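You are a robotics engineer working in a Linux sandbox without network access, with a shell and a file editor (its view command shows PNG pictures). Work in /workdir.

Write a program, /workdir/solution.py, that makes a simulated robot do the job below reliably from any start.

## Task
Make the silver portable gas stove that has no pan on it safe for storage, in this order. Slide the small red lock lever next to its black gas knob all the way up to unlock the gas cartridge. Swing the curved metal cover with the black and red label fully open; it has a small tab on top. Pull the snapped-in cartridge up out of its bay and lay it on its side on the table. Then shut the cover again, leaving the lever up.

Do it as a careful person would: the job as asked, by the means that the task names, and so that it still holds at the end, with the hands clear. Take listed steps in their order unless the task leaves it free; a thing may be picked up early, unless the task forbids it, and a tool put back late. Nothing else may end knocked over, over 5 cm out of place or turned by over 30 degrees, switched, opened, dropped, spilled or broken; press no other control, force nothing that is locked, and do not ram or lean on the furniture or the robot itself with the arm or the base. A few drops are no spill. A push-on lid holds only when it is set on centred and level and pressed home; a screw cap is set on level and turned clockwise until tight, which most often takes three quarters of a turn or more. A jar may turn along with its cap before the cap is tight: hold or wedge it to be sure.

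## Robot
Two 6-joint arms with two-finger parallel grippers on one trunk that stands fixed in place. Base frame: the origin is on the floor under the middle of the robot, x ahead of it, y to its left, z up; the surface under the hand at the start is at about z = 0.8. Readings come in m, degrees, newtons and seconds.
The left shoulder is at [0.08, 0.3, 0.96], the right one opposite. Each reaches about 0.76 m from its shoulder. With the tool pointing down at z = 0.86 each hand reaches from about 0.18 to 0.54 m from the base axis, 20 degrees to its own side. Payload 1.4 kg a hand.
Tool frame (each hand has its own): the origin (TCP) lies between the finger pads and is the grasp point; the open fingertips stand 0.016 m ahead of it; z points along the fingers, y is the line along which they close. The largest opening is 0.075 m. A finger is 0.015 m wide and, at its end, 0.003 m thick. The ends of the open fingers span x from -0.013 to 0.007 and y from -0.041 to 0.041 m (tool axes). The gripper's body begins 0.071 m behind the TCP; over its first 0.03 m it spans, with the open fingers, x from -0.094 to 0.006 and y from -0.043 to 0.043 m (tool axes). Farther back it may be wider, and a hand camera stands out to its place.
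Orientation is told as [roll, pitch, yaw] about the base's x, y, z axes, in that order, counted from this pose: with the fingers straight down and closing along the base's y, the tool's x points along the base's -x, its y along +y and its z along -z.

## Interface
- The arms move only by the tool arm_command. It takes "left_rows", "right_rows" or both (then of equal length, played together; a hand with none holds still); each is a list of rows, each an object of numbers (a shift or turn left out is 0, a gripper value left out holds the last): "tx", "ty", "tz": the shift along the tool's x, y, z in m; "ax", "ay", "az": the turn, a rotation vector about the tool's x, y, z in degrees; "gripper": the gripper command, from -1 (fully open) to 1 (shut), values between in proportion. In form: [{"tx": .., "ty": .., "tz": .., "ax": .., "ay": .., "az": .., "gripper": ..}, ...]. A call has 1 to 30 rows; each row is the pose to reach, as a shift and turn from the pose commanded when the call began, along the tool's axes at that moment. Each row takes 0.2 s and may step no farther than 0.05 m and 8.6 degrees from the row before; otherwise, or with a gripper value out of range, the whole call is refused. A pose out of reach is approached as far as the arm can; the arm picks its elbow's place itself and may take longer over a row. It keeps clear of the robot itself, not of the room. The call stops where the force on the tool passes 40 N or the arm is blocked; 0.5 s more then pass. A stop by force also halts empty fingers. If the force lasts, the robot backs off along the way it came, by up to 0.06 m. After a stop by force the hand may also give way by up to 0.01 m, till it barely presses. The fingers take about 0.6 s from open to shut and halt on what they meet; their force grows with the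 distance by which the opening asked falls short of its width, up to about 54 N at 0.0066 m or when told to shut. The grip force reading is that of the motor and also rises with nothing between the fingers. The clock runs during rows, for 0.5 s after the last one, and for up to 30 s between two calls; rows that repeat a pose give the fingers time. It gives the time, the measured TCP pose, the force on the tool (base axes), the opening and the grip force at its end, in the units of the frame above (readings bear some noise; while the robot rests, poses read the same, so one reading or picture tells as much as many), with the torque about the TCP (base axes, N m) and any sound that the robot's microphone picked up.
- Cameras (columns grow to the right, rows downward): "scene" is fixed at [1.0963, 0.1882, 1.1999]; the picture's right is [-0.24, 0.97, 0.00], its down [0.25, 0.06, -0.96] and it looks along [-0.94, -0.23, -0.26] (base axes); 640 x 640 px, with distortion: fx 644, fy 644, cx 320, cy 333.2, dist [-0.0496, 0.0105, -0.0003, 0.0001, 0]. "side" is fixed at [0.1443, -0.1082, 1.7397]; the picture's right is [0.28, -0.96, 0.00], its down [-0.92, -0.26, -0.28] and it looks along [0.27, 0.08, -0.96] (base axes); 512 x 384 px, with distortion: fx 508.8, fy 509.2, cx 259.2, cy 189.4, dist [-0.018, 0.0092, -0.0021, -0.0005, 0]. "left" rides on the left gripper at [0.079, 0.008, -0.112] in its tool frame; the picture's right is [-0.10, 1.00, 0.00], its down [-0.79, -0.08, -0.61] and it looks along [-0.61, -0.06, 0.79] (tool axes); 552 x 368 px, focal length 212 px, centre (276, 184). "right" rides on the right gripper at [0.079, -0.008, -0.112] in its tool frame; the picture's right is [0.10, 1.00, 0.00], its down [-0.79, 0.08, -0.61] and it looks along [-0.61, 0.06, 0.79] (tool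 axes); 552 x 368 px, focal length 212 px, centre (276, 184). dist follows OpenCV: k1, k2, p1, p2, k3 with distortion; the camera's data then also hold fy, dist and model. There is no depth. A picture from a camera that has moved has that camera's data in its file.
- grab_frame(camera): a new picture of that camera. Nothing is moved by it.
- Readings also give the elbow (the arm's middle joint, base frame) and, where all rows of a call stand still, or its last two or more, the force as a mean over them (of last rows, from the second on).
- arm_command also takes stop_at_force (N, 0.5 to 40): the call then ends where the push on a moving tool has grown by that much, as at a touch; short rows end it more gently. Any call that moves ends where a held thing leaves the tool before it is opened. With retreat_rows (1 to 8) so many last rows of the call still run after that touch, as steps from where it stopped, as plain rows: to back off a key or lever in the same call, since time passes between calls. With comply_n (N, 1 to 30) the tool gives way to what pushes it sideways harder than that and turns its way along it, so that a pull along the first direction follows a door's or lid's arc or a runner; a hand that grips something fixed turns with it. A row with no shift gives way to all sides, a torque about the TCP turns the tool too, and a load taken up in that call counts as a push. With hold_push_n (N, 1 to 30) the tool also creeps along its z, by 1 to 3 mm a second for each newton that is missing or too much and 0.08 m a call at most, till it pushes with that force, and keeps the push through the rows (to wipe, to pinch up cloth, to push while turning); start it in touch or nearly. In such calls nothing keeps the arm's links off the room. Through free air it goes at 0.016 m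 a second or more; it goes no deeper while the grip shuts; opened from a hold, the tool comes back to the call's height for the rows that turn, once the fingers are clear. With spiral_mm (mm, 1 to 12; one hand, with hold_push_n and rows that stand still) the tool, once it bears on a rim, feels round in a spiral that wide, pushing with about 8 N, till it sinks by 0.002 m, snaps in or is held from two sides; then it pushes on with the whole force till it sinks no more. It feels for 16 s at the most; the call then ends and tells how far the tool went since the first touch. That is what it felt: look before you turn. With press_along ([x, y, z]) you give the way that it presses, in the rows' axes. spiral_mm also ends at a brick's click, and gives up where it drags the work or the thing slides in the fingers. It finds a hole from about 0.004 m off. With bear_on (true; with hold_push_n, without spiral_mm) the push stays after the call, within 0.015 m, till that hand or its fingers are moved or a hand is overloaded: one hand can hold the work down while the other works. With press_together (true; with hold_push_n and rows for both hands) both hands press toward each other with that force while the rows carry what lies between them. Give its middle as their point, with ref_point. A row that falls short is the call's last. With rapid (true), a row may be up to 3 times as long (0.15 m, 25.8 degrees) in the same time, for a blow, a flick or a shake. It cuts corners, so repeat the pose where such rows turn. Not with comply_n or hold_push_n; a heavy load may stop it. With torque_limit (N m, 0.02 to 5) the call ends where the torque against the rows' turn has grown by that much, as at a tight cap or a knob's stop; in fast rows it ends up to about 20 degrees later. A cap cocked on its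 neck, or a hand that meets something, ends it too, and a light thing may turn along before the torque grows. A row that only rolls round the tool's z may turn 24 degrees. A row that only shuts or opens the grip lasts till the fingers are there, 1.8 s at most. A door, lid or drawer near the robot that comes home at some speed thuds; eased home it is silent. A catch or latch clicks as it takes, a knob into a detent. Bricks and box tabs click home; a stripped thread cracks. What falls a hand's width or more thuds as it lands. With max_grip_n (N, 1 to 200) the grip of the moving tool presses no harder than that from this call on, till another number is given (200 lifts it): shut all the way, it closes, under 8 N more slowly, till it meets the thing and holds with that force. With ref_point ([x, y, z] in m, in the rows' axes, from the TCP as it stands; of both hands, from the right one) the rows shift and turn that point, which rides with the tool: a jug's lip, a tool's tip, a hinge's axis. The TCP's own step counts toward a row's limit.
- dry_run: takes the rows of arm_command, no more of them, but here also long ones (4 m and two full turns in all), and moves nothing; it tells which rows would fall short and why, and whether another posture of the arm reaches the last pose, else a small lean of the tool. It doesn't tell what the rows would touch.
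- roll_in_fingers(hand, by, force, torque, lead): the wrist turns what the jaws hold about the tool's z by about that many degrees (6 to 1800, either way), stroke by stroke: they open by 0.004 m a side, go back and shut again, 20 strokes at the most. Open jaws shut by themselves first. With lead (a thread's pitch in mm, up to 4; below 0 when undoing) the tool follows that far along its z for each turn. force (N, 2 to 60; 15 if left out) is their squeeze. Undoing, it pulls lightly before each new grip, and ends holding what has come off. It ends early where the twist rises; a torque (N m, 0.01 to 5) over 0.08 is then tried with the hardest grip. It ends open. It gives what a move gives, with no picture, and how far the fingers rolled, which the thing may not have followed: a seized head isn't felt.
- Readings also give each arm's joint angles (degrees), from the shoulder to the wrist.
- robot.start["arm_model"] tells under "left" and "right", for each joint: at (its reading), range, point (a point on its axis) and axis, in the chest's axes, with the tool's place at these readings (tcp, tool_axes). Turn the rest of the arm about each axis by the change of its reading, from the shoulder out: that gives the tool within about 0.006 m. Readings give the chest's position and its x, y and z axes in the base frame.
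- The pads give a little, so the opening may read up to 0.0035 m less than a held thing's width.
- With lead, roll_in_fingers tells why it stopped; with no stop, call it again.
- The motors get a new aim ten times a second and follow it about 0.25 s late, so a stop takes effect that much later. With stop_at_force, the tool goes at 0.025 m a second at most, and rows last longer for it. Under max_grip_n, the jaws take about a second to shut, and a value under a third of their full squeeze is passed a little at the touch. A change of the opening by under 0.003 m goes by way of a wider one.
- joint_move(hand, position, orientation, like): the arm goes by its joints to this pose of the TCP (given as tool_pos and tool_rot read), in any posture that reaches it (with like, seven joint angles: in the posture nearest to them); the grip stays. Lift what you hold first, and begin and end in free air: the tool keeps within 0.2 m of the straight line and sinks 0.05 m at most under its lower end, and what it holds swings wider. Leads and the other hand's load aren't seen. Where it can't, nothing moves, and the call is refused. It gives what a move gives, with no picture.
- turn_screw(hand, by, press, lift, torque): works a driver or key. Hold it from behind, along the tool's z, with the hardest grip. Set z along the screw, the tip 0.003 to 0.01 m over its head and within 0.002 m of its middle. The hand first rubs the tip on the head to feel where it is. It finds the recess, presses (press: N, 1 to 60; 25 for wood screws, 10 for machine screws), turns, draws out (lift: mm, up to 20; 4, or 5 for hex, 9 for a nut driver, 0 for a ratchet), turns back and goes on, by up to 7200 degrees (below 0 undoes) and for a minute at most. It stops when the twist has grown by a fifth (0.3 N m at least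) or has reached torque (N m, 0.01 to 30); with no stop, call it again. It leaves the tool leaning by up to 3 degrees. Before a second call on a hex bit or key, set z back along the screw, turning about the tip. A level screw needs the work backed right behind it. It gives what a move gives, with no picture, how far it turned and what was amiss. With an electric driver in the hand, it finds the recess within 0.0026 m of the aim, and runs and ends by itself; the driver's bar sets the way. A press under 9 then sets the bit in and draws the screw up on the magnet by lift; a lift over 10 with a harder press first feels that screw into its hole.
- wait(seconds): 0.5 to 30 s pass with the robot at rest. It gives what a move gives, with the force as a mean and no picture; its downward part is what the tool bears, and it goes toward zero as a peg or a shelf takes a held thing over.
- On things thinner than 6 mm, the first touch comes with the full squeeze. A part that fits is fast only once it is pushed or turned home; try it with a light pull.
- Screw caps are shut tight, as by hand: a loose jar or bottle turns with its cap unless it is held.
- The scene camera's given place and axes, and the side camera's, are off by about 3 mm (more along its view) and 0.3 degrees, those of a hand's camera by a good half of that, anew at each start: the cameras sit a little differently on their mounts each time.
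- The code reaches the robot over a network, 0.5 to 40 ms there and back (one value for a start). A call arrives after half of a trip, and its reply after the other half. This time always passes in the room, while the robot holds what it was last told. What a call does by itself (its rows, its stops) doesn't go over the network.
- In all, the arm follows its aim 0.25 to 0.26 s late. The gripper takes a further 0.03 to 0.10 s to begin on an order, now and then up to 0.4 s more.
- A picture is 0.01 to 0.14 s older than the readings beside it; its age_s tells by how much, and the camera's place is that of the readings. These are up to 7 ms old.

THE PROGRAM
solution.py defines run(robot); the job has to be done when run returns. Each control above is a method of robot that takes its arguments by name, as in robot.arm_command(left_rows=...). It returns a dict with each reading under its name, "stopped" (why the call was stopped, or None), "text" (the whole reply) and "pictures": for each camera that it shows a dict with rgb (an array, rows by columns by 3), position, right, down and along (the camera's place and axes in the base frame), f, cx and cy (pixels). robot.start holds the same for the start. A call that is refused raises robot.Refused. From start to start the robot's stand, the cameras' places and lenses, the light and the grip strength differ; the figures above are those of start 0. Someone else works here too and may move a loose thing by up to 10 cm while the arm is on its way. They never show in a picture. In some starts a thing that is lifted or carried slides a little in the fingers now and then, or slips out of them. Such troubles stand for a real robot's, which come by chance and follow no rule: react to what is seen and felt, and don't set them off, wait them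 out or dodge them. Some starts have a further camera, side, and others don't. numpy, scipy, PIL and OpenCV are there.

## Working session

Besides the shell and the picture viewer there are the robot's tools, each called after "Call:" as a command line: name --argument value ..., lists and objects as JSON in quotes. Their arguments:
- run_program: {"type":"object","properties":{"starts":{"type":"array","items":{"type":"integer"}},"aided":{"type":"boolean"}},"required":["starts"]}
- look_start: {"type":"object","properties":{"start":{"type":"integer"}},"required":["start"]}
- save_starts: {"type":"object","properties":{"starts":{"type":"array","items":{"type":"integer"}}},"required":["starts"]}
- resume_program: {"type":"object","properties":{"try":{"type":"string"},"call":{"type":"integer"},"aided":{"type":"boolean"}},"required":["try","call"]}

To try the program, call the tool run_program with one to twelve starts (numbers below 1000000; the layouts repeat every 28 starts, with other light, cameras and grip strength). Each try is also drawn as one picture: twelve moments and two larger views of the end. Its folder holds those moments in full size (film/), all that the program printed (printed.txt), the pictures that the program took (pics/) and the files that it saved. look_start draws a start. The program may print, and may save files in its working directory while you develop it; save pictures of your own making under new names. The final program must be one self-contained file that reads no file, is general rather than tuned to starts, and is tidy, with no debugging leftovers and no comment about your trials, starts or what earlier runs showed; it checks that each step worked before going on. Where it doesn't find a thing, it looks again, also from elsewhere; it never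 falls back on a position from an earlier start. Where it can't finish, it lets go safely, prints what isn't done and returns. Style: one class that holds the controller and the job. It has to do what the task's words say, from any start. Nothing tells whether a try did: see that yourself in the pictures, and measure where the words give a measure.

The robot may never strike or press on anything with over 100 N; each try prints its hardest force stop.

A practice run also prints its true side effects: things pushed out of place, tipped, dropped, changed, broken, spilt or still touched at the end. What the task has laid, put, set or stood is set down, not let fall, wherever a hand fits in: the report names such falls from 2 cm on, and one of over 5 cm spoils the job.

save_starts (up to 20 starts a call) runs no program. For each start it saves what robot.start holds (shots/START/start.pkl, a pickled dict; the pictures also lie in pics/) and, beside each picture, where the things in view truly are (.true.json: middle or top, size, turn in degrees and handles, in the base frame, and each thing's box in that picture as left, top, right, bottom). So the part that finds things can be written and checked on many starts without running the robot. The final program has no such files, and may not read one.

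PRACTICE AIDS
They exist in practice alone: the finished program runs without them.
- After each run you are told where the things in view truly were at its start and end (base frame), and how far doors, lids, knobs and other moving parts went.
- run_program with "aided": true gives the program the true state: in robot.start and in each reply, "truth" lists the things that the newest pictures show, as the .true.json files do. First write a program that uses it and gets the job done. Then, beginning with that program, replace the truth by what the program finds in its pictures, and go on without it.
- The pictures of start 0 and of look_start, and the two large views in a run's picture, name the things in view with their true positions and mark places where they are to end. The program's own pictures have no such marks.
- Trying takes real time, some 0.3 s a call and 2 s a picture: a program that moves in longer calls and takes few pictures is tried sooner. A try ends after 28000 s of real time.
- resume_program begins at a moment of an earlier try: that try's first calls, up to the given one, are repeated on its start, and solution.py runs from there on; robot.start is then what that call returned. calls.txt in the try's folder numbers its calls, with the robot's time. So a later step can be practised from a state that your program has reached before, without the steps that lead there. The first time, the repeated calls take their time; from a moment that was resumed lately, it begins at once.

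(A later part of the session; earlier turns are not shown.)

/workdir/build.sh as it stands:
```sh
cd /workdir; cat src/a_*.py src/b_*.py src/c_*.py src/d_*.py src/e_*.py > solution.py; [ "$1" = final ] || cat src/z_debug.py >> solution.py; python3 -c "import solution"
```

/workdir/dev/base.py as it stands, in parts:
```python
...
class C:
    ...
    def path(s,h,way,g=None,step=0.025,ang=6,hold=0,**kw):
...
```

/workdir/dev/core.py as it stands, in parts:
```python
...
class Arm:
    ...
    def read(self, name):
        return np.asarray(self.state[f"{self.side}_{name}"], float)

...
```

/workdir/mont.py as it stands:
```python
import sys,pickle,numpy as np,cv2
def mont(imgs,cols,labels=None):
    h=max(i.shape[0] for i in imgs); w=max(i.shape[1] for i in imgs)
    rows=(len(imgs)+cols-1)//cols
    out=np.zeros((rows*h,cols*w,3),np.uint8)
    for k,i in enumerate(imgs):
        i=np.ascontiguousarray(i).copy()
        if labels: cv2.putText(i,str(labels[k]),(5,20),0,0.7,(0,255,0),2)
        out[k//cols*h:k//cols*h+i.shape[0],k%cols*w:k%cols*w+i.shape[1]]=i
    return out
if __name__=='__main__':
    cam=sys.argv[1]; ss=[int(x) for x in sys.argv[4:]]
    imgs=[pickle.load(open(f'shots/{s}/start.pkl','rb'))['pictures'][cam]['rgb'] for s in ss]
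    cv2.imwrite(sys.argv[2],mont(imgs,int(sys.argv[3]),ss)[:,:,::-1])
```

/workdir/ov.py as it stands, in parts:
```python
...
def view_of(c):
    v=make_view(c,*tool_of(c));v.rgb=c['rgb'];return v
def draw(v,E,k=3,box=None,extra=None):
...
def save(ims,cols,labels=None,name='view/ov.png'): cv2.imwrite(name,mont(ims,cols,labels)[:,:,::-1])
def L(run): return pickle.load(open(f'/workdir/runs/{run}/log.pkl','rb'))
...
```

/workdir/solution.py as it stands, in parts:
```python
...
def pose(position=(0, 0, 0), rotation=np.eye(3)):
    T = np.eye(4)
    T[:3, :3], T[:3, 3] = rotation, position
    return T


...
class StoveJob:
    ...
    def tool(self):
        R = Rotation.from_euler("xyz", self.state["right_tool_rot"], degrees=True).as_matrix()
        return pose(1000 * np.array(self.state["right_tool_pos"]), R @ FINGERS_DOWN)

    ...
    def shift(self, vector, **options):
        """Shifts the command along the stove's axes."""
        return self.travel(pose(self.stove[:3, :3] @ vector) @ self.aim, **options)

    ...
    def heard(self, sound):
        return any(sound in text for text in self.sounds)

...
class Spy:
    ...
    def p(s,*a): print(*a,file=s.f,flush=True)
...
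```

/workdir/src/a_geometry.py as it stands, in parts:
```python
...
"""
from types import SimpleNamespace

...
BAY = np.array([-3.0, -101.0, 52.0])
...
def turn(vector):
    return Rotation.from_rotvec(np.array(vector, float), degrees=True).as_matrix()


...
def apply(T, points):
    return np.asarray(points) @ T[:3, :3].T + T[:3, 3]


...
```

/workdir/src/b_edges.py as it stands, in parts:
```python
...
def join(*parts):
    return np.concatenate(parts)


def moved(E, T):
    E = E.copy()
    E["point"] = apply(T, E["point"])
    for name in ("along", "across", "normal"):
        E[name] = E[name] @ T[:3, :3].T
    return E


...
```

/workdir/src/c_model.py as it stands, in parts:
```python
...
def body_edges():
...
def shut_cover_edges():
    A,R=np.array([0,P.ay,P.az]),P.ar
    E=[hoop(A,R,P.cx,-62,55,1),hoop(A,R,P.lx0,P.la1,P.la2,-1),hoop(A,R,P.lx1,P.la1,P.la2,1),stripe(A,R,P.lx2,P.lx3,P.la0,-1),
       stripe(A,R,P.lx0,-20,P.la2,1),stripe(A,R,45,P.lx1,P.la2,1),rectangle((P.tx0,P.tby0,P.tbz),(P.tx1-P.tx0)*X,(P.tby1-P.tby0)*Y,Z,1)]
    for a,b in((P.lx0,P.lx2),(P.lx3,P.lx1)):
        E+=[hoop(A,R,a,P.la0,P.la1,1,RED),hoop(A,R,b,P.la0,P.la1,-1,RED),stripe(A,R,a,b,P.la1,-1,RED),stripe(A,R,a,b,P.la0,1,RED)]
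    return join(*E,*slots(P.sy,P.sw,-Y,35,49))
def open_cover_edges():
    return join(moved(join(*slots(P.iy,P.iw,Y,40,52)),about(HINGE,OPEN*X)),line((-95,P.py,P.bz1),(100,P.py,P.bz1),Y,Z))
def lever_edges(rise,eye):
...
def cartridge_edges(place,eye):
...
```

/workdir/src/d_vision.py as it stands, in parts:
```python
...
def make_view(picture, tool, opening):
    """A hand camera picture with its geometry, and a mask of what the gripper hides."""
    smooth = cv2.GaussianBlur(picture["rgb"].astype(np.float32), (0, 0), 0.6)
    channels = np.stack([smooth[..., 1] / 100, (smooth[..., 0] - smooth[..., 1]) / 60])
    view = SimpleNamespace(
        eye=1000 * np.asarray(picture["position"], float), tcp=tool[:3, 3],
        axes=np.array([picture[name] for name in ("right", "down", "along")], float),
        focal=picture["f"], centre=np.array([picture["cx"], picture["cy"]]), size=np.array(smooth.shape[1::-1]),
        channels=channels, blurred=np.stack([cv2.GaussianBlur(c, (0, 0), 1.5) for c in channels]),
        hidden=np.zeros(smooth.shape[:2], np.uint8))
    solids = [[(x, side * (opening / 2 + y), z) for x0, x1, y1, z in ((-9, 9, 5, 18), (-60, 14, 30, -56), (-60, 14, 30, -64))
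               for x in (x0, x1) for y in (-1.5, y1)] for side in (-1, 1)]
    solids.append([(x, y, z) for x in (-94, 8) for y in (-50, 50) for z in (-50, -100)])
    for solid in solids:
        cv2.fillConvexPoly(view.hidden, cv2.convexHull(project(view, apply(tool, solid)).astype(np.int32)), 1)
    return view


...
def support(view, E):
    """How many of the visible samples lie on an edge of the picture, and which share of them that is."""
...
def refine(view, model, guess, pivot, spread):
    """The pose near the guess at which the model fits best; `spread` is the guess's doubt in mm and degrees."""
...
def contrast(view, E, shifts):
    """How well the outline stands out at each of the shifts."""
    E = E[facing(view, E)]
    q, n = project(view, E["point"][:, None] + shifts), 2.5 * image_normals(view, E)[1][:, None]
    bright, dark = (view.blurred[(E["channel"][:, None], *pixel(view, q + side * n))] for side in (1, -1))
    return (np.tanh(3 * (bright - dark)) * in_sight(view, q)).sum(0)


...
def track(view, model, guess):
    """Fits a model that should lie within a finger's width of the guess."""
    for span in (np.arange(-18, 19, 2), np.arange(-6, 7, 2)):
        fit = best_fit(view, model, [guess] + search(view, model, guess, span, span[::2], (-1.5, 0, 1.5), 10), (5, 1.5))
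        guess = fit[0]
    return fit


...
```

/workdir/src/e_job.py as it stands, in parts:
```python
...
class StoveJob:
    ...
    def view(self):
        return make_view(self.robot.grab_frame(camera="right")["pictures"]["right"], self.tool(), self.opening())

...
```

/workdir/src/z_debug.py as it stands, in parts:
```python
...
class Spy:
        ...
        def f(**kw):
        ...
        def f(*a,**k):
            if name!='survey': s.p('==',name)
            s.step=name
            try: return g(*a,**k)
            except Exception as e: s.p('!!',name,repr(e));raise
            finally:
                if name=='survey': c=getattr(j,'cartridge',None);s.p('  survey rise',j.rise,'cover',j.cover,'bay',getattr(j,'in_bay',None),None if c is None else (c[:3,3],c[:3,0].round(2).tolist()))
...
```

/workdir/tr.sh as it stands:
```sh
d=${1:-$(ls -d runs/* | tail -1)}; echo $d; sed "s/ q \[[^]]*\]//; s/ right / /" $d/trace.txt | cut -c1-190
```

View /workdir/view/ov.png

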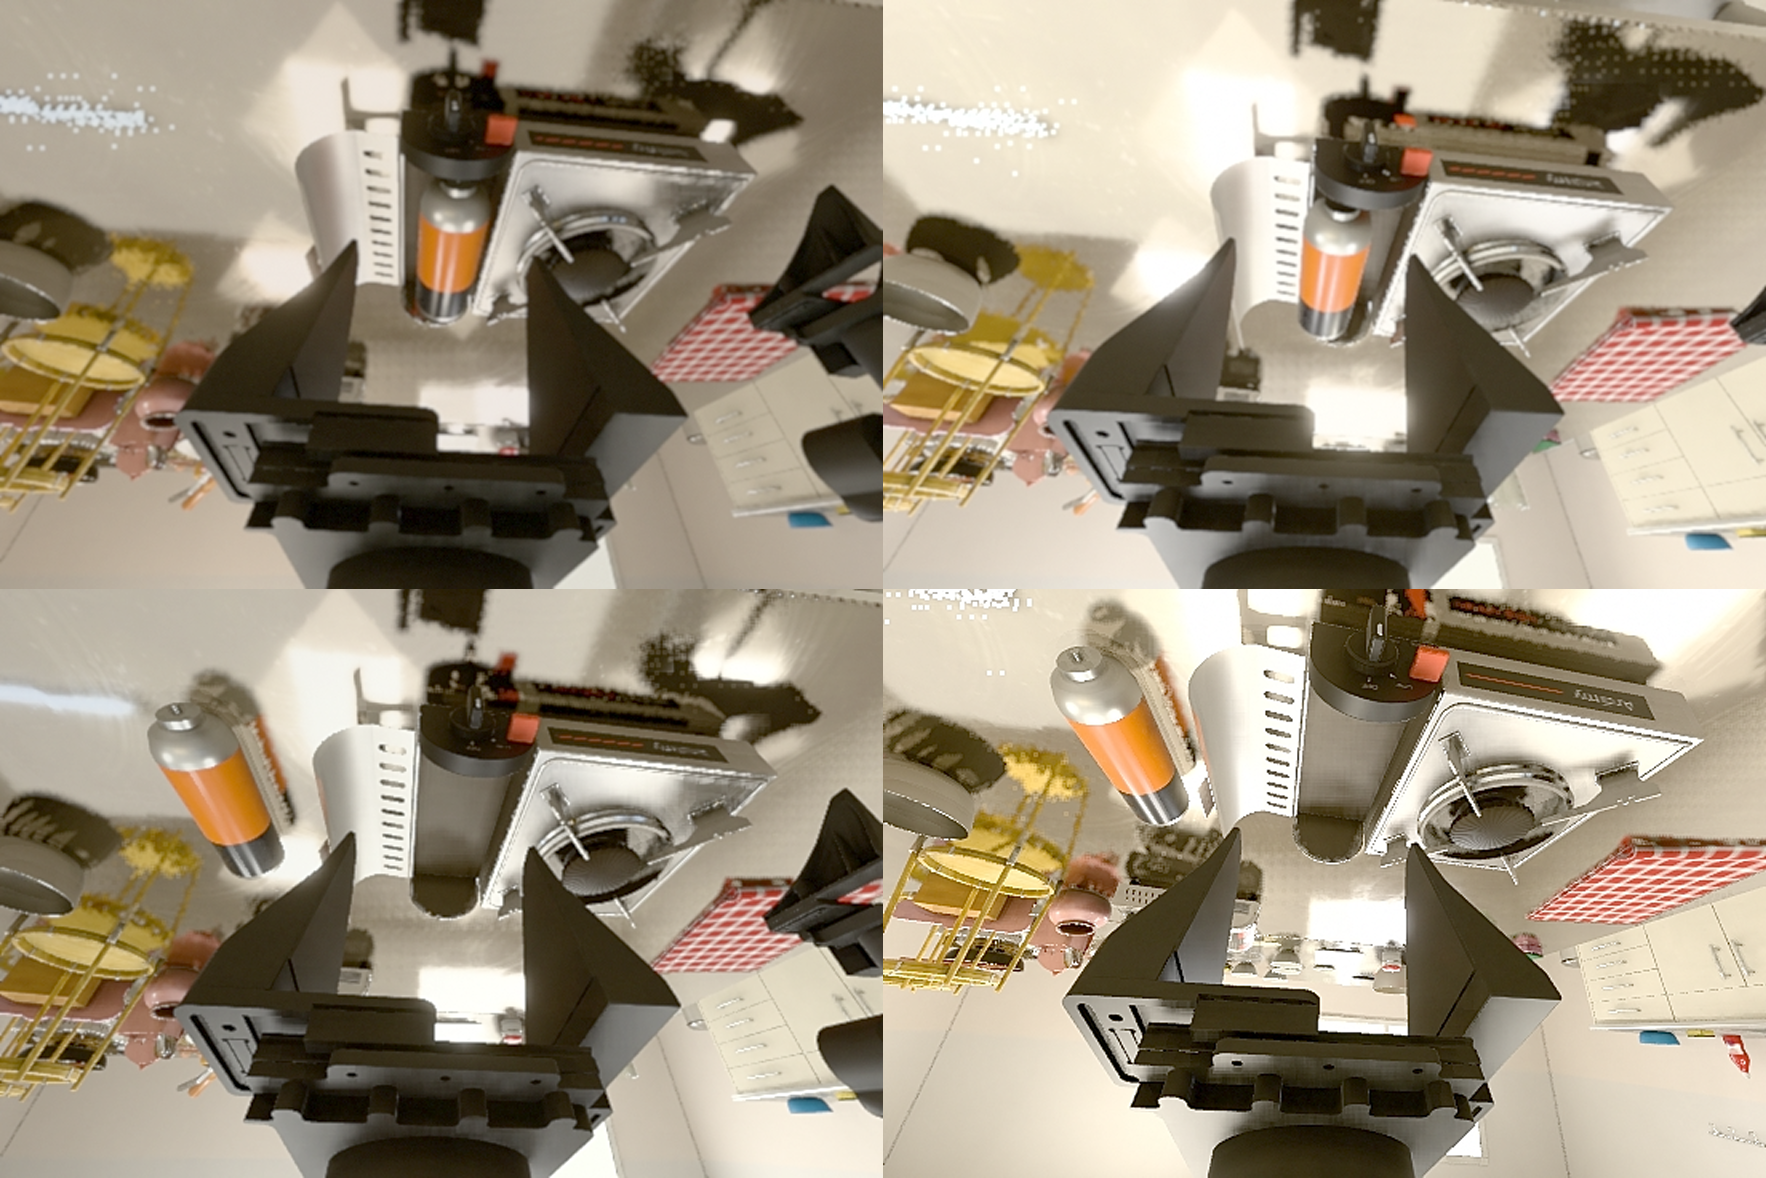

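```bash
cd /workdir && sed -n '55,62p' runs/014_start9/calls.txt; cat > /tmp/exp.py <<'E'

def run(robot):
    s=Spy(robot);j=StoveJob(s);s.job=j
    T=j.tool()
    j.aim=T
    j.stove=pose((600,52,800))
    for k in range(16):
        j.shift((0,0,5),step=6)
        s.grab_frame(camera='scene')
        st=s.th['spare gas stove'];c=s.th['gas cartridge']
        s.p('   ',st['centre'],st.get('tilt'),st['yaw'],st.get('foot_top_z'),'|',c['centre'],c.get('tilt'),'torque',j.state['right_wrist_torque'],'ff',j.state['right_finger_force'])
        if j.heard('pop'): break
E
sh build.sh; cat /tmp/exp.py >> solution.py
```

```text
55 65.6 s arm_command
56 66.7 s arm_command
57 68.0 s arm_command
58 69.5 s arm_command
59 71.0 s arm_command
60 72.2 s arm_command
61 73.7 s arm_command
62 74.9 s arm_command
```

Call:
resume_program --try "014_start9" --call 58 --aided true

```text
start 9: the program ran to its end; ended at 77 s after 20 calls; force stops 0; side effects: stove cartridge is still touched; picture: runs/015_start9/film.png
truly, at the start (base frame, m): spare gas stove lock lever middle [0.476, -0.017, 0.832], slid to 0.026 (shut 0.0, open 0.026); spare gas stove cartridge lid middle [0.606, -0.06, 0.873], turned to -0.0 degrees (shut 0.0, open 105.0); spare gas stove middle [0.6, 0.052, 0.849], turned -90.0 degrees; spare gas stove gas knob middle [0.477, -0.054, 0.847], turned to -0.0 degrees (shut 0.0, open -150.0); gas cartridge middle [0.61, -0.049, 0.852], turned -90.0 degrees
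truly, at the end (base frame, m): spare gas stove lock lever middle [0.469, -0.014, 0.858], slid to 0.0 (shut 0.0, open 0.026); spare gas stove cartridge lid middle [0.594, -0.152, 0.853], turned to 105.0 degrees (shut 0.0, open 105.0); spare gas stove middle [0.595, 0.051, 0.849], turned -92.0 degrees; gas cartridge middle [0.596, -0.054, 0.859], turned -92.0 degrees; spare gas stove gas knob middle [0.468, -0.051, 0.847], turned to -0.0 degrees (shut 0.0, open -150.0)
truly, parts that move: spare gas stove lock lever slides from 0 (shut) to 26 (open) mm: 26 at the start, -0 to 26 on the way, 0 at the end; spare gas stove cartridge lid turns from 0 (shut) to 105 (open) degrees: -0 at the start, -0 to 105 on the way, 105 at the end; spare gas stove gas knob turns from 0 (shut) to -150 (open) degrees: -0 at the start, -0 to -0 on the way, -0 at the end
```

```bash
cd /workdir && sh tr.sh | grep -v " pic "
```

```text
runs/015_start9
#1 t=70.2 n=1 [   1.9 -102.7   50.1] F [-6.9, -3.8, -1.2] w 0.0658
    [0.601, 0.052, 0.849] 0 -90.0 [0.8, 0.898] | [0.61, -0.049, 0.852] 0 torque [0.3, -0.27, 0.07] ff 51.8
#3 t=71.0 n=1 [   2.  -102.1   50.7] F [-1.3, -1.4, -1.6] w 0.0658
    [0.601, 0.052, 0.849] 0 -90.0 [0.8, 0.898] | [0.61, -0.049, 0.852] 0 torque [0.43, -0.09, 0.17] ff 51.6
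#5 t=71.8 n=1 [   1.5 -102.3   50.6] F [-10.7, -3.7, -4.5] w 0.0658
    [0.6, 0.052, 0.849] 0 -90.0 [0.8, 0.898] | [0.61, -0.049, 0.852] 0 torque [0.65, -0.35, 0.15] ff 51.7
#7 t=72.5 n=1 [   0.5 -103.4   50.9] F [-10.2, -2.7, -6.1] w 0.0658
    [0.6, 0.052, 0.849] 0 -90.0 [0.8, 0.898] | [0.609, -0.049, 0.852] 0 torque [0.64, -0.31, 0.07] ff 51.9
#9 t=73.3 n=1 [  -0.4 -103.    51.5] F [-6.3, -2.2, -6.5] w 0.0659
    [0.599, 0.052, 0.849] 0 -91.0 [0.8, 0.898] | [0.608, -0.05, 0.853] 0 torque [0.72, -0.37, 0.07] ff 52.1
#11 t=74.0 n=1 [  -1.9 -102.6   51.9] F [-6.8, -3.0, -8.2] w 0.0659
    [0.598, 0.052, 0.849] 0 -91.0 [0.8, 0.898] | [0.606, -0.049, 0.853] 0 torque [0.83, -0.39, 0.14] ff 51.9
#13 t=74.8 n=1 [  -3.7 -102.8   53.3] F [-11.0, -3.8, -9.0] w 0.0659
    [0.597, 0.052, 0.85] 0 -91.0 [0.8, 0.9] | [0.604, -0.049, 0.854] 0 torque [0.58, -0.32, 0.05] ff 52.2
#15 t=75.6 n=1 [  -4.3 -103.    54.3] F [-3.3, -1.9, -8.1] w 0.0659
    [0.597, 0.052, 0.85] 1 -91.0 [0.8, 0.901] | [0.604, -0.049, 0.855] 1 torque [0.7, -0.36, 0.06] ff 51.6
#17 t=76.3 n=1 [  -5.6 -103.    56.3] F [-7.7, -3.1, -8.2] w 0.0659
    [0.596, 0.052, 0.851] 1 -92.0 [0.8, 0.903] | [0.602, -0.049, 0.856] 1 torque [0.6, -0.23, 0.02] ff 52.5
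#19 t=77.1 n=1 [ -11.5 -106.9   59.7] F [-0.6, -0.3, -5.5] w 0.0659 heard: pop
    [0.595, 0.051, 0.849] 0 -92.0 [0.8, 0.898] | [0.596, -0.054, 0.859] 3 torque [0.12, -0.01, -0.04] ff 51.6
```

```bash
cd /workdir && cat > /tmp/col.py <<'E'
import glob,os
from ov import *
for d in sorted(glob.glob('runs/01[234]*')):
    try: Lg=L(os.path.basename(d))
    except: continue
    for i,c in enumerate(Lg):
        if c['cam']!='right' or c['truth']['cartridge lid']['now']<104 or c.get('step')!='survey': continue
        v=view_of(c);hsv=cv2.cvtColor(cv2.GaussianBlur(c['rgb'],(0,0),0.8),cv2.COLOR_RGB2HSV)
        m=((hsv[...,0]>=4)&(hsv[...,0]<=18)&(hsv[...,1]>190)&(hsv[...,2]>60)).astype(np.uint8)
        m=cv2.morphologyEx(m,cv2.MORPH_CLOSE,np.ones((5,5),np.uint8))
        n,lab,st,ce=cv2.connectedComponentsWithStats(m)
        o=np.argsort(-st[1:,4])[:3]+1
        print(d[5:],i,[(int(st[k,4]),ce[k].round().tolist(),np.median(hsv[lab==k],0).tolist()) for k in o])
E
PYTHONPATH=. python3 /tmp/col.py
```

```text
Traceback (most recent call last):
  File "/tmp/col.py", line 2, in <module>
    from ov import *
  File "/workdir/ov.py", line 1, in <module>
    import sys,pickle,numpy as np,cv2
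ModuleNotFoundError: No module named 'cv2'
```

```bash
cd /workdir && python3 - < /tmp/col.py
```

```text
013_start10 7 [(1345, [40.0, 250.0], [17.0, 229.0, 114.0]), (418, [277.0, 173.0], [12.0, 227.0, 242.0]), (390, [302.0, 174.0], [12.0, 219.0, 248.0])]
013_start10 10 [(1376, [38.0, 251.0], [17.0, 230.0, 103.0]), (1044, [161.0, 134.0], [13.0, 239.0, 188.0]), (452, [134.0, 139.0], [12.0, 218.0, 237.0])]
013_start8 7 [(1078, [41.0, 247.0], [18.0, 226.0, 115.0]), (376, [279.0, 166.0], [12.0, 227.0, 217.0]), (367, [306.0, 167.0], [12.0, 207.0, 230.0])]
013_start8 10 [(1031, [39.0, 248.0], [18.0, 224.0, 128.0]), (916, [162.0, 138.0], [13.0, 232.0, 231.0]), (272, [134.0, 144.0], [12.0, 203.0, 254.0])]
013_start9 7 [(1084, [47.0, 220.0], [18.0, 231.0, 130.0]), (507, [123.0, 206.0], [12.0, 209.0, 86.0]), (396, [308.0, 143.0], [12.0, 210.0, 250.0])]
013_start9 10 [(1068, [51.0, 210.0], [18.0, 231.0, 114.0]), (1066, [153.0, 109.0], [13.0, 232.0, 189.0]), (502, [125.0, 195.0], [11.5, 212.0, 78.0])]
014_start11 7 [(1025, [45.0, 240.0], [17.0, 230.0, 90.0]), (529, [280.0, 163.0], [11.0, 217.0, 169.0]), (345, [306.0, 160.0], [11.0, 213.0, 189.0])]
014_start11 10 [(1078, [159.0, 132.0], [12.0, 228.0, 192.0]), (1043, [36.0, 247.0], [17.0, 229.0, 94.0]), (459, [133.0, 139.0], [12.0, 221.0, 196.0])]
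014_start12 7 [(723, [41.0, 211.0], [17.0, 222.0, 123.0]), (344, [283.0, 143.0], [12.0, 219.0, 215.0]), (279, [344.0, 68.0], [6.0, 203.0, 153.0])]
014_start12 10 [(846, [166.0, 101.0], [12.0, 224.0, 229.0]), (692, [39.0, 194.0], [17.0, 220.0, 131.0]), (318, [339.0, 14.0], [7.0, 247.0, 106.0])]
014_start13 7 [(1666, [38.0, 250.0], [17.0, 229.0, 98.0]), (1106, [288.0, 168.0], [12.0, 216.0, 203.0]), (350, [109.0, 232.0], [12.0, 205.0, 79.0])]
014_start13 10 [(2147, [146.0, 130.0], [12.0, 225.0, 218.0]), (1776, [31.0, 252.0], [17.0, 228.0, 104.0]), (480, [106.0, 232.0], [11.0, 209.0, 81.0])]
014_start14 7 [(1073, [49.0, 242.0], [18.0, 231.0, 103.0]), (627, [286.0, 161.0], [12.0, 216.0, 200.0]), (478, [309.0, 162.0], [12.0, 216.0, 233.0])]
014_start14 10 [(1817, [154.0, 144.0], [12.0, 223.0, 208.0]), (1096, [38.0, 247.0], [18.0, 232.0, 98.0]), (258, [331.0, 96.0], [6.0, 209.5, 141.0])]
014_start15 7 [(933, [42.0, 243.0], [18.0, 240.0, 80.0]), (558, [280.0, 166.0], [13.0, 224.5, 178.0]), (485, [304.0, 167.0], [12.0, 218.0, 186.0])]
014_start15 10 [(1831, [141.0, 132.0], [13.0, 228.0, 188.0]), (594, [19.0, 243.0], [18.0, 241.0, 88.0]), (313, [61.0, 252.0], [13.0, 222.0, 71.0])]
014_start17 7 [(1326, [34.0, 246.0], [17.0, 235.0, 91.0]), (634, [294.0, 160.0], [12.0, 215.5, 188.0]), (473, [113.0, 227.0], [11.0, 214.0, 71.0])]
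014_start17 10 [(1391, [30.0, 248.0], [17.0, 233.0, 88.0]), (618, [291.0, 160.0], [12.0, 222.0, 177.0]), (450, [110.0, 227.0], [11.0, 218.0, 68.0])]
014_start18 7 [(562, [25.0, 246.0], [18.0, 229.0, 117.0]), (321, [59.0, 253.0], [17.0, 221.0, 108.0]), (295, [277.0, 167.0], [12.0, 218.0, 230.0])]
014_start18 10 [(647, [30.0, 246.0], [18.0, 228.0, 119.0]), (241, [266.0, 171.0], [12.0, 213.0, 234.0]), (231, [331.0, 101.0], [6.0, 203.0, 149.0])]
014_start9 7 [(1045, [50.0, 209.0], [18.0, 231.0, 125.0]), (536, [125.0, 195.0], [12.0, 212.0, 81.5]), (396, [281.0, 133.0], [13.0, 226.0, 237.0])]
014_start9 10 [(991, [164.0, 98.0], [13.0, 234.0, 214.0]), (900, [51.0, 192.0], [18.0, 231.0, 131.0]), (490, [126.0, 182.0], [11.0, 212.0, 84.0])]
```

```bash
cd /workdir && python3 - <<'E'
s=open('src/d_vision.py').read()
s=s.replace("""        channels=channels, blurred=""","""        orange=cv2.inRange(cv2.cvtColor(smooth, cv2.COLOR_RGB2HSV), (18, 0.6, 70), (32, 1, 256)),
        channels=channels, blurred=""")
s=s.rstrip('\n')+'''


def fit_cartridge(view, guess):
    """Fits the cartridge's orange band near a guess; gives the pose with its count and share of supported samples."""
    for spread in ((15, 8), (8, 4)):
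        guess = refine(view, moved(cartridge_edges(guess, view.eye), inv(guess)), guess, guess[:3, 3], spread)
    return (guess, *support(view, cartridge_edges(guess, view.eye)))


def find_cartridge(view, stove):
    """The cartridge's pose in the stove frame, from the orange patch that best fits its band; None if there is none."""
    patches = cv2.morphologyEx(view.orange, cv2.MORPH_CLOSE, np.ones((9, 9), np.uint8))
    _, _, stats, centres = cv2.connectedComponentsWithStats(patches)
    eye, fits = apply(inv(stove), view.eye), []
    for centre in centres[1:][stats[1:, cv2.CC_STAT_AREA] > 250]:
        ray = np.r_[(centre - view.centre) / view.focal, 1] @ view.axes @ stove[:3, :3]
        if ray[2] < -0.3 * norm(ray):
            guesses = [stove @ pose(eye + ray * (height - eye[2]) / ray[2], turn(yaw * Z))
                       for height in (33, 55, 80, 110) for yaw in range(-90, 90, 15)]
            guesses.sort(key=lambda T: -contrast(view, cartridge_edges(T, view.eye), np.zeros((1, 3)))[0])
            fits += [fit_cartridge(view, T) for T in guesses[:4]]
    fits = [fit for fit in fits if fit[1] > 35 and fit[2] > 0.7]
    return inv(stove) @ max(fits, key=lambda fit: fit[1])[0] if fits else None
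'''
open('src/d_vision.py','w').write(s)
E
cat > t_can.py <<'E'
import glob,os,sys,time
from ov import *
BODY=body_edges();ims=[]
for d in sorted(sum((glob.glob('runs/'+a+'*') for a in sys.argv[1:]),[])):
    try: Lg=L(os.path.basename(d))
    except: continue
    for i,c in enumerate(Lg):
        if c['cam']!='right' or c.get('step')!='survey' or c['stove'] is None: continue
        v=view_of(c);t=c['truth']
        lid=t['cartridge lid']['now']
        M=join(BODY,open_cover_edges()) if lid>104 else join(BODY,shut_cover_edges())
        S=track(v,M,c['stove'])[0]
        t0=time.time();C=find_cartridge(v,S);t0=time.time()-t0
        g=t['gas cartridge'];st=t['spare gas stove'];R=turn((st['yaw']+90)*Z)
        tr=1000*(np.array(g['centre'])-st['centre'])@R+[0,0,49]-13*turn((g['yaw']-st['yaw'])*Z)[:,0]
        if C is None: print(d[5:],i,'lid',lid,'None',tr);continue
        print(d[5:],i,'lid',lid,'err',C[:3,3]-tr,'true',tr,'axis',np.degrees(C[1:3,0]),g['yaw']-st['yaw'],support(v,cartridge_edges(S@C,v.eye)),round(t0,2))
        ims.append(draw(v,cartridge_edges(S@C,v.eye),2,(90,50,350,220)))
save(ims[-12:],4)
E
python3 t_can.py 013 014
```

```text
013_start10 4 lid -0.0 None [  -4. -101.   52.]
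013_start10 7 lid 105.0 None [  -4. -101.   52.]
013_start10 10 lid 105.0 err [ 5.5 -3.1 -7.5] true [ -24.3 -324.2   33. ] axis [0.4 1.8] 0.0 (68, 0.9714285714285714) 0.05
013_start10 12 lid -0.0 err [ 3.4 -2.4 -5.2] true [ -24.3 -324.2   33. ] axis [0.3 1.6] 0.0 (69, 0.9857142857142858) 0.05
013_start8 4 lid -0.0 None [  -3. -101.   52.]
013_start8 7 lid 105.0 None [  -3. -101.   52.]
013_start8 10 lid 105.0 err [ 9.9 -3.6 -6.6] true [ -21.  -330.8   33. ] axis [0.8 2.1] -1.0 (69, 0.9857142857142858) 0.1
013_start8 12 lid -0.0 err [ 8.6 -3.3 -4.8] true [ -21.  -330.8   33. ] axis [0.7 1.9] -1.0 (69, 0.9857142857142858) 0.1
013_start9 4 lid -0.0 None [  -4. -101.   52.]
013_start9 7 lid 105.0 err [ 2.7  0.3 -2.1] true [  -4. -101.   52.] axis [-0.1  0.2] 0.0 (70, 1.0) 0.06
013_start9 10 lid 105.0 err [ 5.9 -2.5 -5.3] true [ -15.  -320.8   33. ] axis [-0.2  0.8] -1.0 (69, 0.9857142857142858) 0.11
013_start9 12 lid -0.0 err [ 4.3 -1.7 -2.5] true [ -15.  -320.8   33. ] axis [-0.4  0.7] -1.0 (69, 0.9857142857142858) 0.06
014_start11 4 lid -0.0 None [  -3. -101.   52.]
014_start11 7 lid 105.0 err [-0.3  0.7 -0.1] true [  -3. -101.   52.] axis [0.1 0.5] 0.0 (68, 0.9714285714285714) 0.05
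014_start11 10 lid 105.0 None [  -8.7 -324.5   33. ]
014_start11 12 lid -0.0 None [  -8.7 -324.5   33. ]
014_start12 4 lid -0.0 None [  -3. -101.   52.]
014_start12 7 lid 105.0 err [ 7.3  0.7 -2.3] true [  -3. -101.   52.] axis [ 1.4 -5.9] 0.0 (50, 0.7575757575757576) 0.11
014_start12 10 lid 105.0 err [ 4.8 -1.8 -5.4] true [  15.9 -321.8   33. ] axis [4.3 1.4] 4.0 (69, 0.9857142857142858) 0.11
014_start12 12 lid -0.0 err [ 4.  -2.1 -3.6] true [  15.9 -321.8   33. ] axis [4.2 1.4] 4.0 (69, 0.9857142857142858) 0.05
014_start13 4 lid -0.0 None [  -3. -101.   52.]
014_start13 7 lid 105.0 err [ 0.6 -0.  -1.2] true [  -3. -101.   52.] axis [-0.2  0.3] 0.0 (68, 0.9714285714285714) 0.05
014_start13 10 lid 105.0 err [ 6.6 -3.2 -5.5] true [ -24.4 -322.5   33. ] axis [1.9 1.5] 1.0 (69, 0.9857142857142858) 0.05
014_start13 12 lid -0.0 err [ 6.3 -2.1 -4.6] true [ -24.4 -322.5   33. ] axis [1.8 1.5] 1.0 (69, 0.9857142857142858) 0.05
014_start14 4 lid -0.0 None [  -3. -101.   52.]
014_start14 7 lid 105.0 None [  -3. -101.   52.]
014_start14 10 lid 105.0 err [ 8.8 -2.4 -5.9] true [ -15. -327.   33.] axis [0.9 1.4] 0.0 (68, 0.9714285714285714) 0.09
014_start14 12 lid -0.0 err [ 7.3 -1.8 -4. ] true [ -15. -327.   33.] axis [0.7 1.4] 0.0 (69, 0.9857142857142858) 0.09
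014_start15 4 lid -0.0 None [  -3. -101.   52.]
014_start15 7 lid 105.0 err [-0.2  0.1 -0.3] true [  -3. -101.   52.] axis [-0.1  0.4] 0.0 (67, 0.9571428571428572) 0.06
014_start15 10 lid 105.0 err [ 6.  -2.8 -6. ] true [ -16.1 -336.6   32. ] axis [2.5 1.9] 2.0 (69, 0.9857142857142858) 0.11
014_start15 12 lid -0.0 err [ 5.  -2.5 -4.5] true [ -16.1 -336.6   32. ] axis [2.4 1.7] 2.0 (69, 0.9857142857142858) 0.06
014_start17 4 lid -0.0 None [  -4. -101.   52.]
014_start17 7 lid 105.0 err [-0.4  0.4  1.6] true [  -4. -101.   52.] axis [-0.3  0.5] 0.0 (66, 0.9428571428571428) 0.06
014_start17 10 lid 105.0 err [-0.7  0.3  0.8] true [  3.  -93.2  51. ] axis [0.3 0.6] 1.0 (66, 0.9428571428571428) 0.1
014_start17 12 lid -0.0 None [  3.  -93.2  51. ]
014_start18 4 lid -0.0 None [  -3. -101.   52.]
014_start18 7 lid 105.0 None [  -3. -101.   52.]
014_start18 10 lid 105.0 None [   0.  -119.8   52. ]
014_start18 12 lid -0.0 None [ -0. -90.  51.]
014_start9 4 lid -0.0 None [  -4. -101.   52.]
014_start9 7 lid 105.0 err [ 3.1  0.6 -2.6] true [  -4. -101.   52.] axis [0.  0.3] 0.0 (66, 0.9428571428571428) 0.05
014_start9 10 lid 105.0 err [ 8.4 -2.7 -5.3] true [   7.  -316.2   33. ] axis [3.6 1. ] 3.0 (68, 0.9714285714285714) 0.11
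014_start9 12 lid -0.0 err [ 7.7 -2.  -3.8] true [   7.  -316.2   33. ] axis [3.6 0.9] 3.0 (68, 0.9714285714285714) 0.06
```

```bash
cd /workdir && python3 - <<'E'
from ov import *
ims=[]
for r,i in(('013_start10',7),('014_start11',10),('014_start14',7),('014_start18',7),('014_start18',10),('014_start12',7)):
    c=L(r)[i];v=view_of(c)
    a=c['rgb'].copy();b=a.copy();b[v.orange>0]=(0,255,0)
    ims+=[cv2.resize(x[40:240,90:370],None,fx=1.6,fy=1.6) for x in(a,b)]
save(ims,4)
E
```

```text
(no output)
```

View /workdir/view/ov.png

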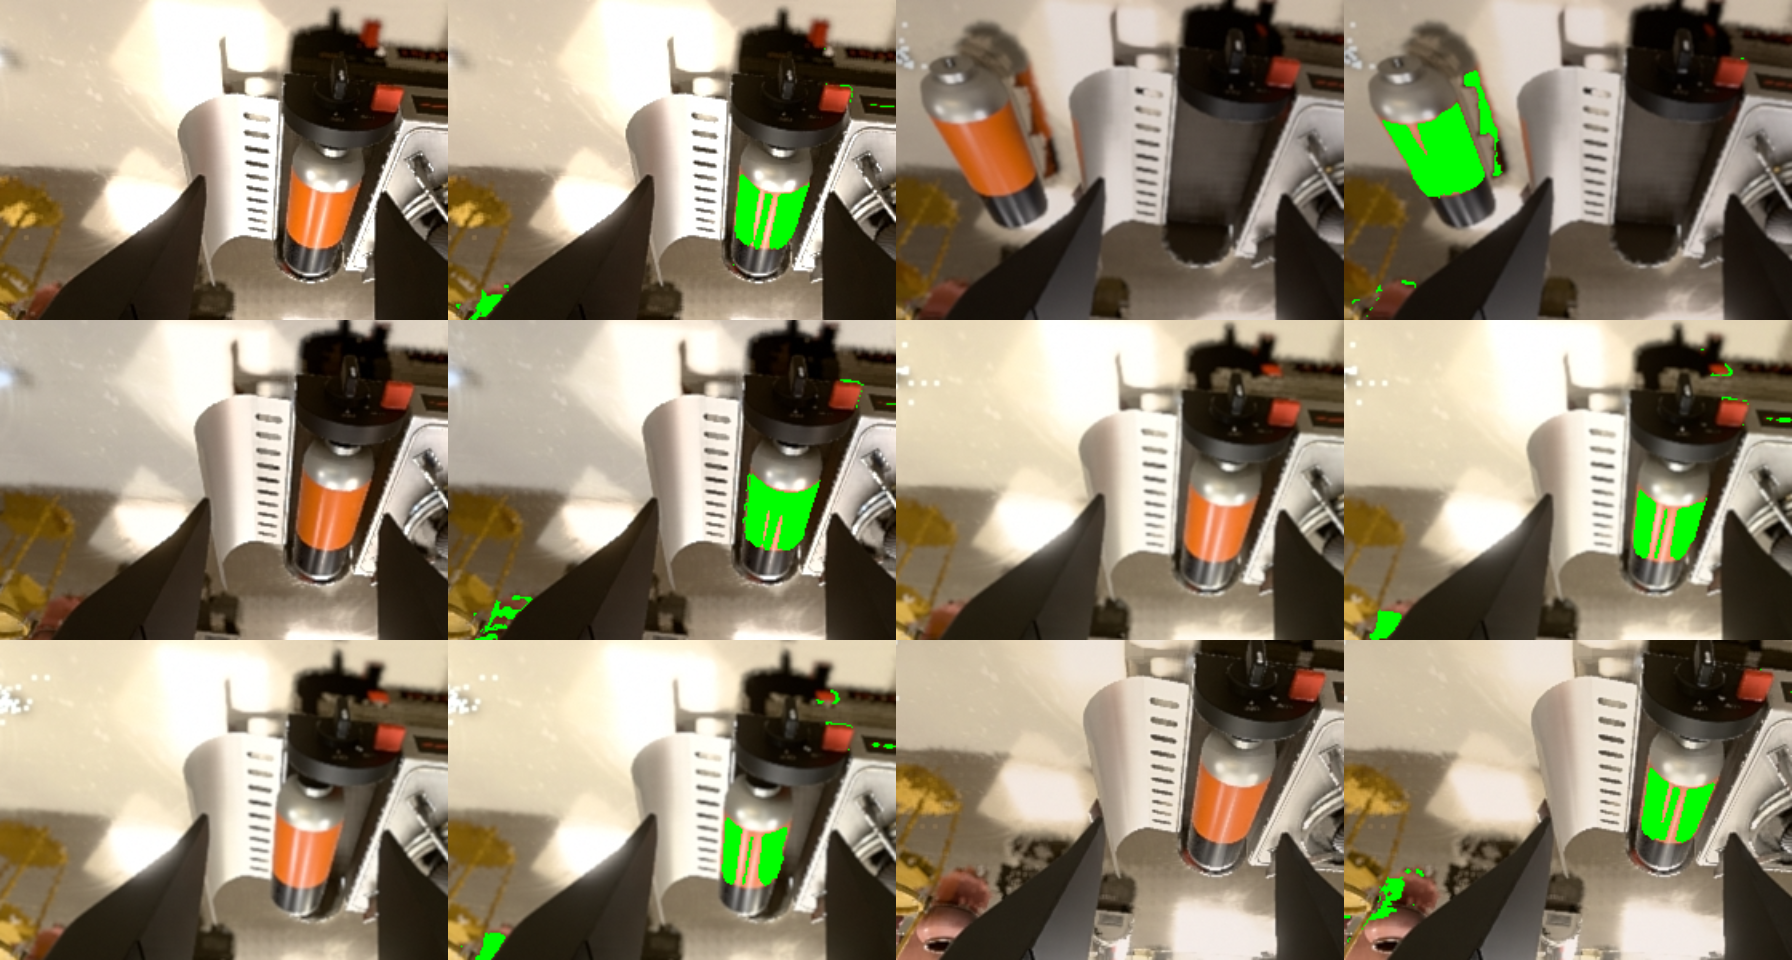

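```bash
cd /workdir && python3 - <<'E'
s=open('src/d_vision.py').read()
i=s.index('def find_cartridge')
s=s[:i]+'''def find_cartridge(view, stove):
    """The cartridge's pose in the stove frame, from the orange patch that best fits its band; None if there is none."""
    patches = cv2.morphologyEx(view.orange, cv2.MORPH_CLOSE, np.ones((9, 9), np.uint8))
    _, _, stats, centres = cv2.connectedComponentsWithStats(patches)
    span = np.arange(-24, 25, 4)
    shifts = np.stack(np.meshgrid(span, span, 0), -1).reshape(-1, 3)
    eye, found = apply(inv(stove), view.eye), []
    for centre in centres[1:][stats[1:, cv2.CC_STAT_AREA] > 250]:
        ray = np.r_[(centre - view.centre) / view.focal, 1] @ view.axes @ stove[:3, :3]
        if ray[2] < -0.3 * norm(ray):
            for height, yaw in product((33, 55, 80, 110), range(-90, 90, 15)):
                T = stove @ pose(eye + ray * (height - eye[2]) / ray[2], turn(yaw * Z))
                score = contrast(view, cartridge_edges(T, view.eye), shifts)
                found.append((score.max(), pose(shifts[score.argmax()]) @ T))
    fits = [fit_cartridge(view, T) for _, T in sorted(found, key=lambda f: -f[0])[:6]]
    fits = [fit for fit in fits if fit[1] > 35 and fit[2] > 0.7]
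    return inv(stove) @ max(fits, key=lambda fit: fit[1])[0] if fits else None
'''
open('src/d_vision.py','w').write(s)
s=open('src/a_geometry.py').read()
s=s.replace("from types import","from itertools import product\nfrom types import")
open('src/a_geometry.py','w').write(s)
E
python3 t_can.py 012 013 014
```

```text
013_start10 4 lid -0.0 None [  -4. -101.   52.]
013_start10 7 lid 105.0 err [ 1.6  0.7 -1.2] true [  -4. -101.   52.] axis [-0.1  0.3] 0.0 (68, 0.9714285714285714) 0.12
013_start10 10 lid 105.0 err [ 3.9 -2.1 -6.2] true [ -24.3 -324.2   33. ] axis [0.1 1.3] 0.0 (69, 0.9857142857142858) 0.12
013_start10 12 lid -0.0 err [ 4.  -2.8 -5.7] true [ -24.3 -324.2   33. ] axis [0.4 1.8] 0.0 (69, 0.9857142857142858) 0.12
013_start8 4 lid -0.0 None [  -3. -101.   52.]
013_start8 7 lid 105.0 err [-1.7  0.2  1.2] true [  -3. -101.   52.] axis [-0.1  0.2] 0.0 (68, 0.9714285714285714) 0.18
013_start8 10 lid 105.0 err [10.1 -3.7 -6.7] true [ -21.  -330.8   33. ] axis [0.9 2.1] -1.0 (69, 0.9857142857142858) 0.18
013_start8 12 lid -0.0 err [ 7.7 -2.8 -4. ] true [ -21.  -330.8   33. ] axis [0.5 1.7] -1.0 (69, 0.9857142857142858) 0.18
013_start9 4 lid -0.0 None [  -4. -101.   52.]
013_start9 7 lid 105.0 err [ 2.3  0.3 -1.8] true [  -4. -101.   52.] axis [-0.2  0.3] 0.0 (70, 1.0) 0.12
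013_start9 10 lid 105.0 err [ 4.1 -1.4 -4. ] true [ -15.  -320.8   33. ] axis [-0.5  0.4] -1.0 (69, 0.9857142857142858) 0.18
013_start9 12 lid -0.0 err [ 4.4 -1.8 -2.6] true [ -15.  -320.8   33. ] axis [-0.4  0.7] -1.0 (69, 0.9857142857142858) 0.12
014_start11 4 lid -0.0 None [  -3. -101.   52.]
014_start11 7 lid 105.0 err [-0.8  0.6  0.3] true [  -3. -101.   52.] axis [0.1 0.4] 0.0 (68, 0.9714285714285714) 0.13
014_start11 10 lid 105.0 err [10.8 -2.8 -7. ] true [  -8.7 -324.5   33. ] axis [3.6 2.3] 2.0 (69, 0.9857142857142858) 0.13
014_start11 12 lid -0.0 err [ 6.  -1.8 -2.5] true [  -8.7 -324.5   33. ] axis [2.9 1.3] 2.0 (66, 0.9850746268656716) 0.13
014_start12 4 lid -0.0 None [  -3. -101.   52.]
014_start12 7 lid 105.0 err [ 0.2  0.3 -0.8] true [  -3. -101.   52.] axis [0.  0.2] 0.0 (68, 0.9714285714285714) 0.18
014_start12 10 lid 105.0 err [ 4.7 -1.8 -5.4] true [  15.9 -321.8   33. ] axis [4.3 1.3] 4.0 (69, 0.9857142857142858) 0.18
014_start12 12 lid -0.0 err [ 3.9 -2.  -3.5] true [  15.9 -321.8   33. ] axis [4.2 1.4] 4.0 (69, 0.9857142857142858) 0.13
014_start13 4 lid -0.0 None [  -3. -101.   52.]
014_start13 7 lid 105.0 err [-0.2 -0.1 -0.6] true [  -3. -101.   52.] axis [-0.2  0.1] 0.0 (69, 0.9857142857142858) 0.13
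014_start13 10 lid 105.0 err [ 6.7 -3.2 -5.6] true [ -24.4 -322.5   33. ] axis [1.9 1.5] 1.0 (69, 0.9857142857142858) 0.12
014_start13 12 lid -0.0 err [ 5.2 -1.5 -3.7] true [ -24.4 -322.5   33. ] axis [1.6 1.2] 1.0 (70, 1.0) 0.12
014_start14 4 lid -0.0 None [  -3. -101.   52.]
014_start14 7 lid 105.0 err [-0.7 -0.1  0.7] true [  -3. -101.   52.] axis [-0.   0.6] 0.0 (69, 0.9857142857142858) 0.18
014_start14 10 lid 105.0 err [ 7.1 -1.5 -4.5] true [ -15. -327.   33.] axis [0.6 1. ] 0.0 (69, 0.9857142857142858) 0.18
014_start14 12 lid -0.0 err [ 7.6 -1.9 -4.2] true [ -15. -327.   33.] axis [0.7 1.5] 0.0 (69, 0.9857142857142858) 0.18
014_start15 4 lid -0.0 None [  -3. -101.   52.]
014_start15 7 lid 105.0 err [-0.9  0.1  0.2] true [  -3. -101.   52.] axis [-0.1  0.2] 0.0 (68, 0.9714285714285714) 0.13
014_start15 10 lid 105.0 err [ 5.9 -2.8 -5.9] true [ -16.1 -336.6   32. ] axis [2.5 1.8] 2.0 (69, 0.9857142857142858) 0.19
014_start15 12 lid -0.0 err [ 5.  -2.4 -4.4] true [ -16.1 -336.6   32. ] axis [2.4 1.7] 2.0 (69, 0.9857142857142858) 0.13
014_start17 4 lid -0.0 None [  -4. -101.   52.]
014_start17 7 lid 105.0 err [-2.6  0.2  3.3] true [  -4. -101.   52.] axis [-0.1 -0. ] 0.0 (66, 0.9428571428571428) 0.13
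014_start17 10 lid 105.0 err [-2.4  0.2  2.2] true [  3.  -93.2  51. ] axis [0.4 0.3] 1.0 (68, 0.9714285714285714) 0.18
014_start17 12 lid -0.0 None [  3.  -93.2  51. ]
014_start18 4 lid -0.0 None [  -3. -101.   52.]
014_start18 7 lid 105.0 err [-1.7  0.6  0.8] true [  -3. -101.   52.] axis [ 0.  -0.1] 0.0 (68, 0.9714285714285714) 0.19
014_start18 10 lid 105.0 err [ 2.8  2.4 -2.6] true [   0.  -119.8   52. ] axis [-0.1  0.6] -1.0 (69, 0.9857142857142858) 0.19
014_start18 12 lid -0.0 None [ -0. -90.  51.]
014_start9 4 lid -0.0 None [  -4. -101.   52.]
014_start9 7 lid 105.0 err [ 1.7  0.3 -1.6] true [  -4. -101.   52.] axis [0.  0.1] 0.0 (68, 0.9714285714285714) 0.12
014_start9 10 lid 105.0 err [ 8.5 -2.7 -5.3] true [   7.  -316.2   33. ] axis [3.6 1. ] 3.0 (68, 0.9714285714285714) 0.19
014_start9 12 lid -0.0 err [ 4.7 -0.5 -1.6] true [   7.  -316.2   33. ] axis [3.2 0.3] 3.0 (69, 0.9857142857142858) 0.13
```

```bash
cd /workdir && cat > t_can2.py <<'E'
import glob,os,sys,time
from ov import *
BODY=body_edges();ims=[]
for d in sorted(sum((glob.glob('runs/'+a+'*') for a in sys.argv[1:]),[])):
    Lg=L(os.path.basename(d))
    for i,c in enumerate(Lg):
        if c['cam']!='right' or c.get('step')!='move_cartridge': continue
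        v=view_of(c);eye=apply(inv(c['stove']),v.eye)
        M=join(BODY,open_cover_edges(),lever_edges(26,eye),cartridge_edges(pose(BAY),eye))
        S,n0,s0=track(v,M,c['stove'])
        G=c['stove']@pose(BAY)
        C,n,sh=track(v,moved(cartridge_edges(G,v.eye),inv(G)),G)
        C2,n2,sh2=fit_cartridge(v,C)
        F=find_cartridge(v,c['stove'])
        ref=S@pose(BAY)
        f=lambda C:(inv(ref)@C)[:3,3]
        print(d[5:],i,n0,round(s0,2),'| track',f(C),n,round(sh,2),'| fit',f(C2),np.degrees((inv(ref)@C2)[1:3,0]),n2,round(sh2,2),'| find',None if F is None else f(c['stove']@F))
        ims.append(draw(v,cartridge_edges(C2,v.eye),1.5,(120,60,430,300)))
save(ims[-8:],4)
E
python3 t_can2.py 013 014
```

```text
013_start10 8 172 0.9 | track [-0.5 -0.   0.4] 67 0.99 | fit [-0.4 -0.   0.4] [ 0.  -0.2] 67 0.99 | find [-0.5 -0.   0.4]
013_start10 9 146 0.83 | track [-0.7 -0.1  0.5] 66 1.0 | fit [-0.7 -0.1  0.5] [ 0.2 -0.3] 66 1.0 | find [-0.7 -0.1  0.5]
013_start8 8 174 0.91 | track [-0.8 -0.1  0.7] 67 0.99 | fit [-0.8 -0.1  0.7] [ 0.  -0.2] 67 0.99 | find [-0.8 -0.1  0.7]
013_start8 9 139 0.82 | track [-0.8 -0.1  0.7] 66 1.0 | fit [-0.8 -0.1  0.7] [ 0.2 -0.4] 66 1.0 | find [-0.8 -0.1  0.7]
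013_start9 8 169 0.86 | track [-1.1 -0.2  0.3] 64 0.98 | fit [-1.1 -0.1  0.2] [ 0.  -0.5] 65 0.98 | find [-1.1 -0.1  0.2]
013_start9 9 134 0.79 | track [-1.1 -0.1  0.3] 62 1.0 | fit [-1.1 -0.1  0.3] [ 0.3 -0.5] 62 1.0 | find [-1.1 -0.1  0.3]
014_start11 8 168 0.88 | track [-0.8 -0.1  1. ] 66 0.97 | fit [-0.8 -0.   0.9] [ 0.1 -0.1] 66 0.97 | find [-0.8 -0.   0.9]
014_start11 9 132 0.78 | track [-0.7 -0.1  0.6] 66 0.99 | fit [-0.7 -0.1  0.6] [ 0.2 -0.3] 62 0.97 | find [-0.7 -0.1  0.6]
014_start12 8 182 0.88 | track [-2.9 -0.6  1.4] 63 0.98 | fit [-2.5 -0.5  1.2] [ 0.2 -0.4] 62 0.97 | find [-2.5 -0.5  1.2]
014_start12 9 136 0.89 | track [ 2.   0.2 -0.7] 57 0.93 | fit [ 1.9  0.2 -0.6] [-0.6  0.4] 56 0.93 | find [ 1.9  0.2 -0.6]
014_start13 8 170 0.89 | track [-0.4  0.1  0.2] 68 0.99 | fit [-0.3  0.1  0.2] [ 0.1 -0.2] 67 0.99 | find [-0.3  0.1  0.2]
014_start13 9 133 0.8 | track [-0.7 -0.1  0.5] 65 1.0 | fit [-0.6 -0.1  0.4] [ 0.2 -0.4] 64 1.0 | find [-0.6 -0.1  0.4]
014_start14 8 171 0.89 | track [-0.8 -0.1  0.7] 67 0.99 | fit [-0.8 -0.1  0.7] [ 0.2 -0.3] 67 0.99 | find [-0.8 -0.1  0.7]
014_start14 9 133 0.8 | track [-0.9 -0.1  0.6] 64 1.0 | fit [-0.8 -0.1  0.6] [ 0.2 -0.4] 63 0.98 | find [-0.8 -0.1  0.6]
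014_start15 8 172 0.9 | track [-0.9 -0.2  0.8] 68 1.0 | fit [-0.8 -0.1  0.7] [ 0.  -0.3] 68 1.0 | find [-0.8 -0.2  0.7]
014_start15 9 128 0.78 | track [-1.2 -0.3  0.8] 64 1.0 | fit [-1.1 -0.2  0.7] [ 0.3 -0.6] 63 1.0 | find [-1.1 -0.3  0.7]
014_start17 8 164 0.83 | track [-1.1 -0.1  1. ] 66 0.97 | fit [-1.  -0.1  1. ] [ 0.2 -0.3] 67 0.99 | find [-1.  -0.1  1. ]
014_start17 9 106 0.67 | track [-0.8 -0.1  0.8] 60 0.98 | fit [-0.5  0.1  0.6] [0.4 0. ] 56 0.97 | find [-0.4  0.   0.6]
014_start18 8 168 0.88 | track [-0.2  0.   0.4] 68 0.99 | fit [-0.2  0.   0.4] [ 0. -0.] 66 0.97 | find [-0.2  0.   0.4]
014_start18 9 153 0.86 | track [-0.1  0.   0.3] 67 1.0 | fit [-0.2 -0.   0.3] [0.2 0. ] 66 1.0 | find [-0.2 -0.   0.3]
014_start9 8 180 0.87 | track [-1.2 -0.3  0.4] 63 0.97 | fit [-1.3 -0.3  0.5] [ 0.2 -0.1] 62 0.97 | find [-1.3 -0.3  0.5]
014_start9 9 123 0.9 | track [ 0.7  0.2 -0.2] 58 0.97 | fit [ 0.8  0.2 -0.3] [-0.1  0.1] 55 0.95 | find [ 0.8  0.2 -0.3]
```

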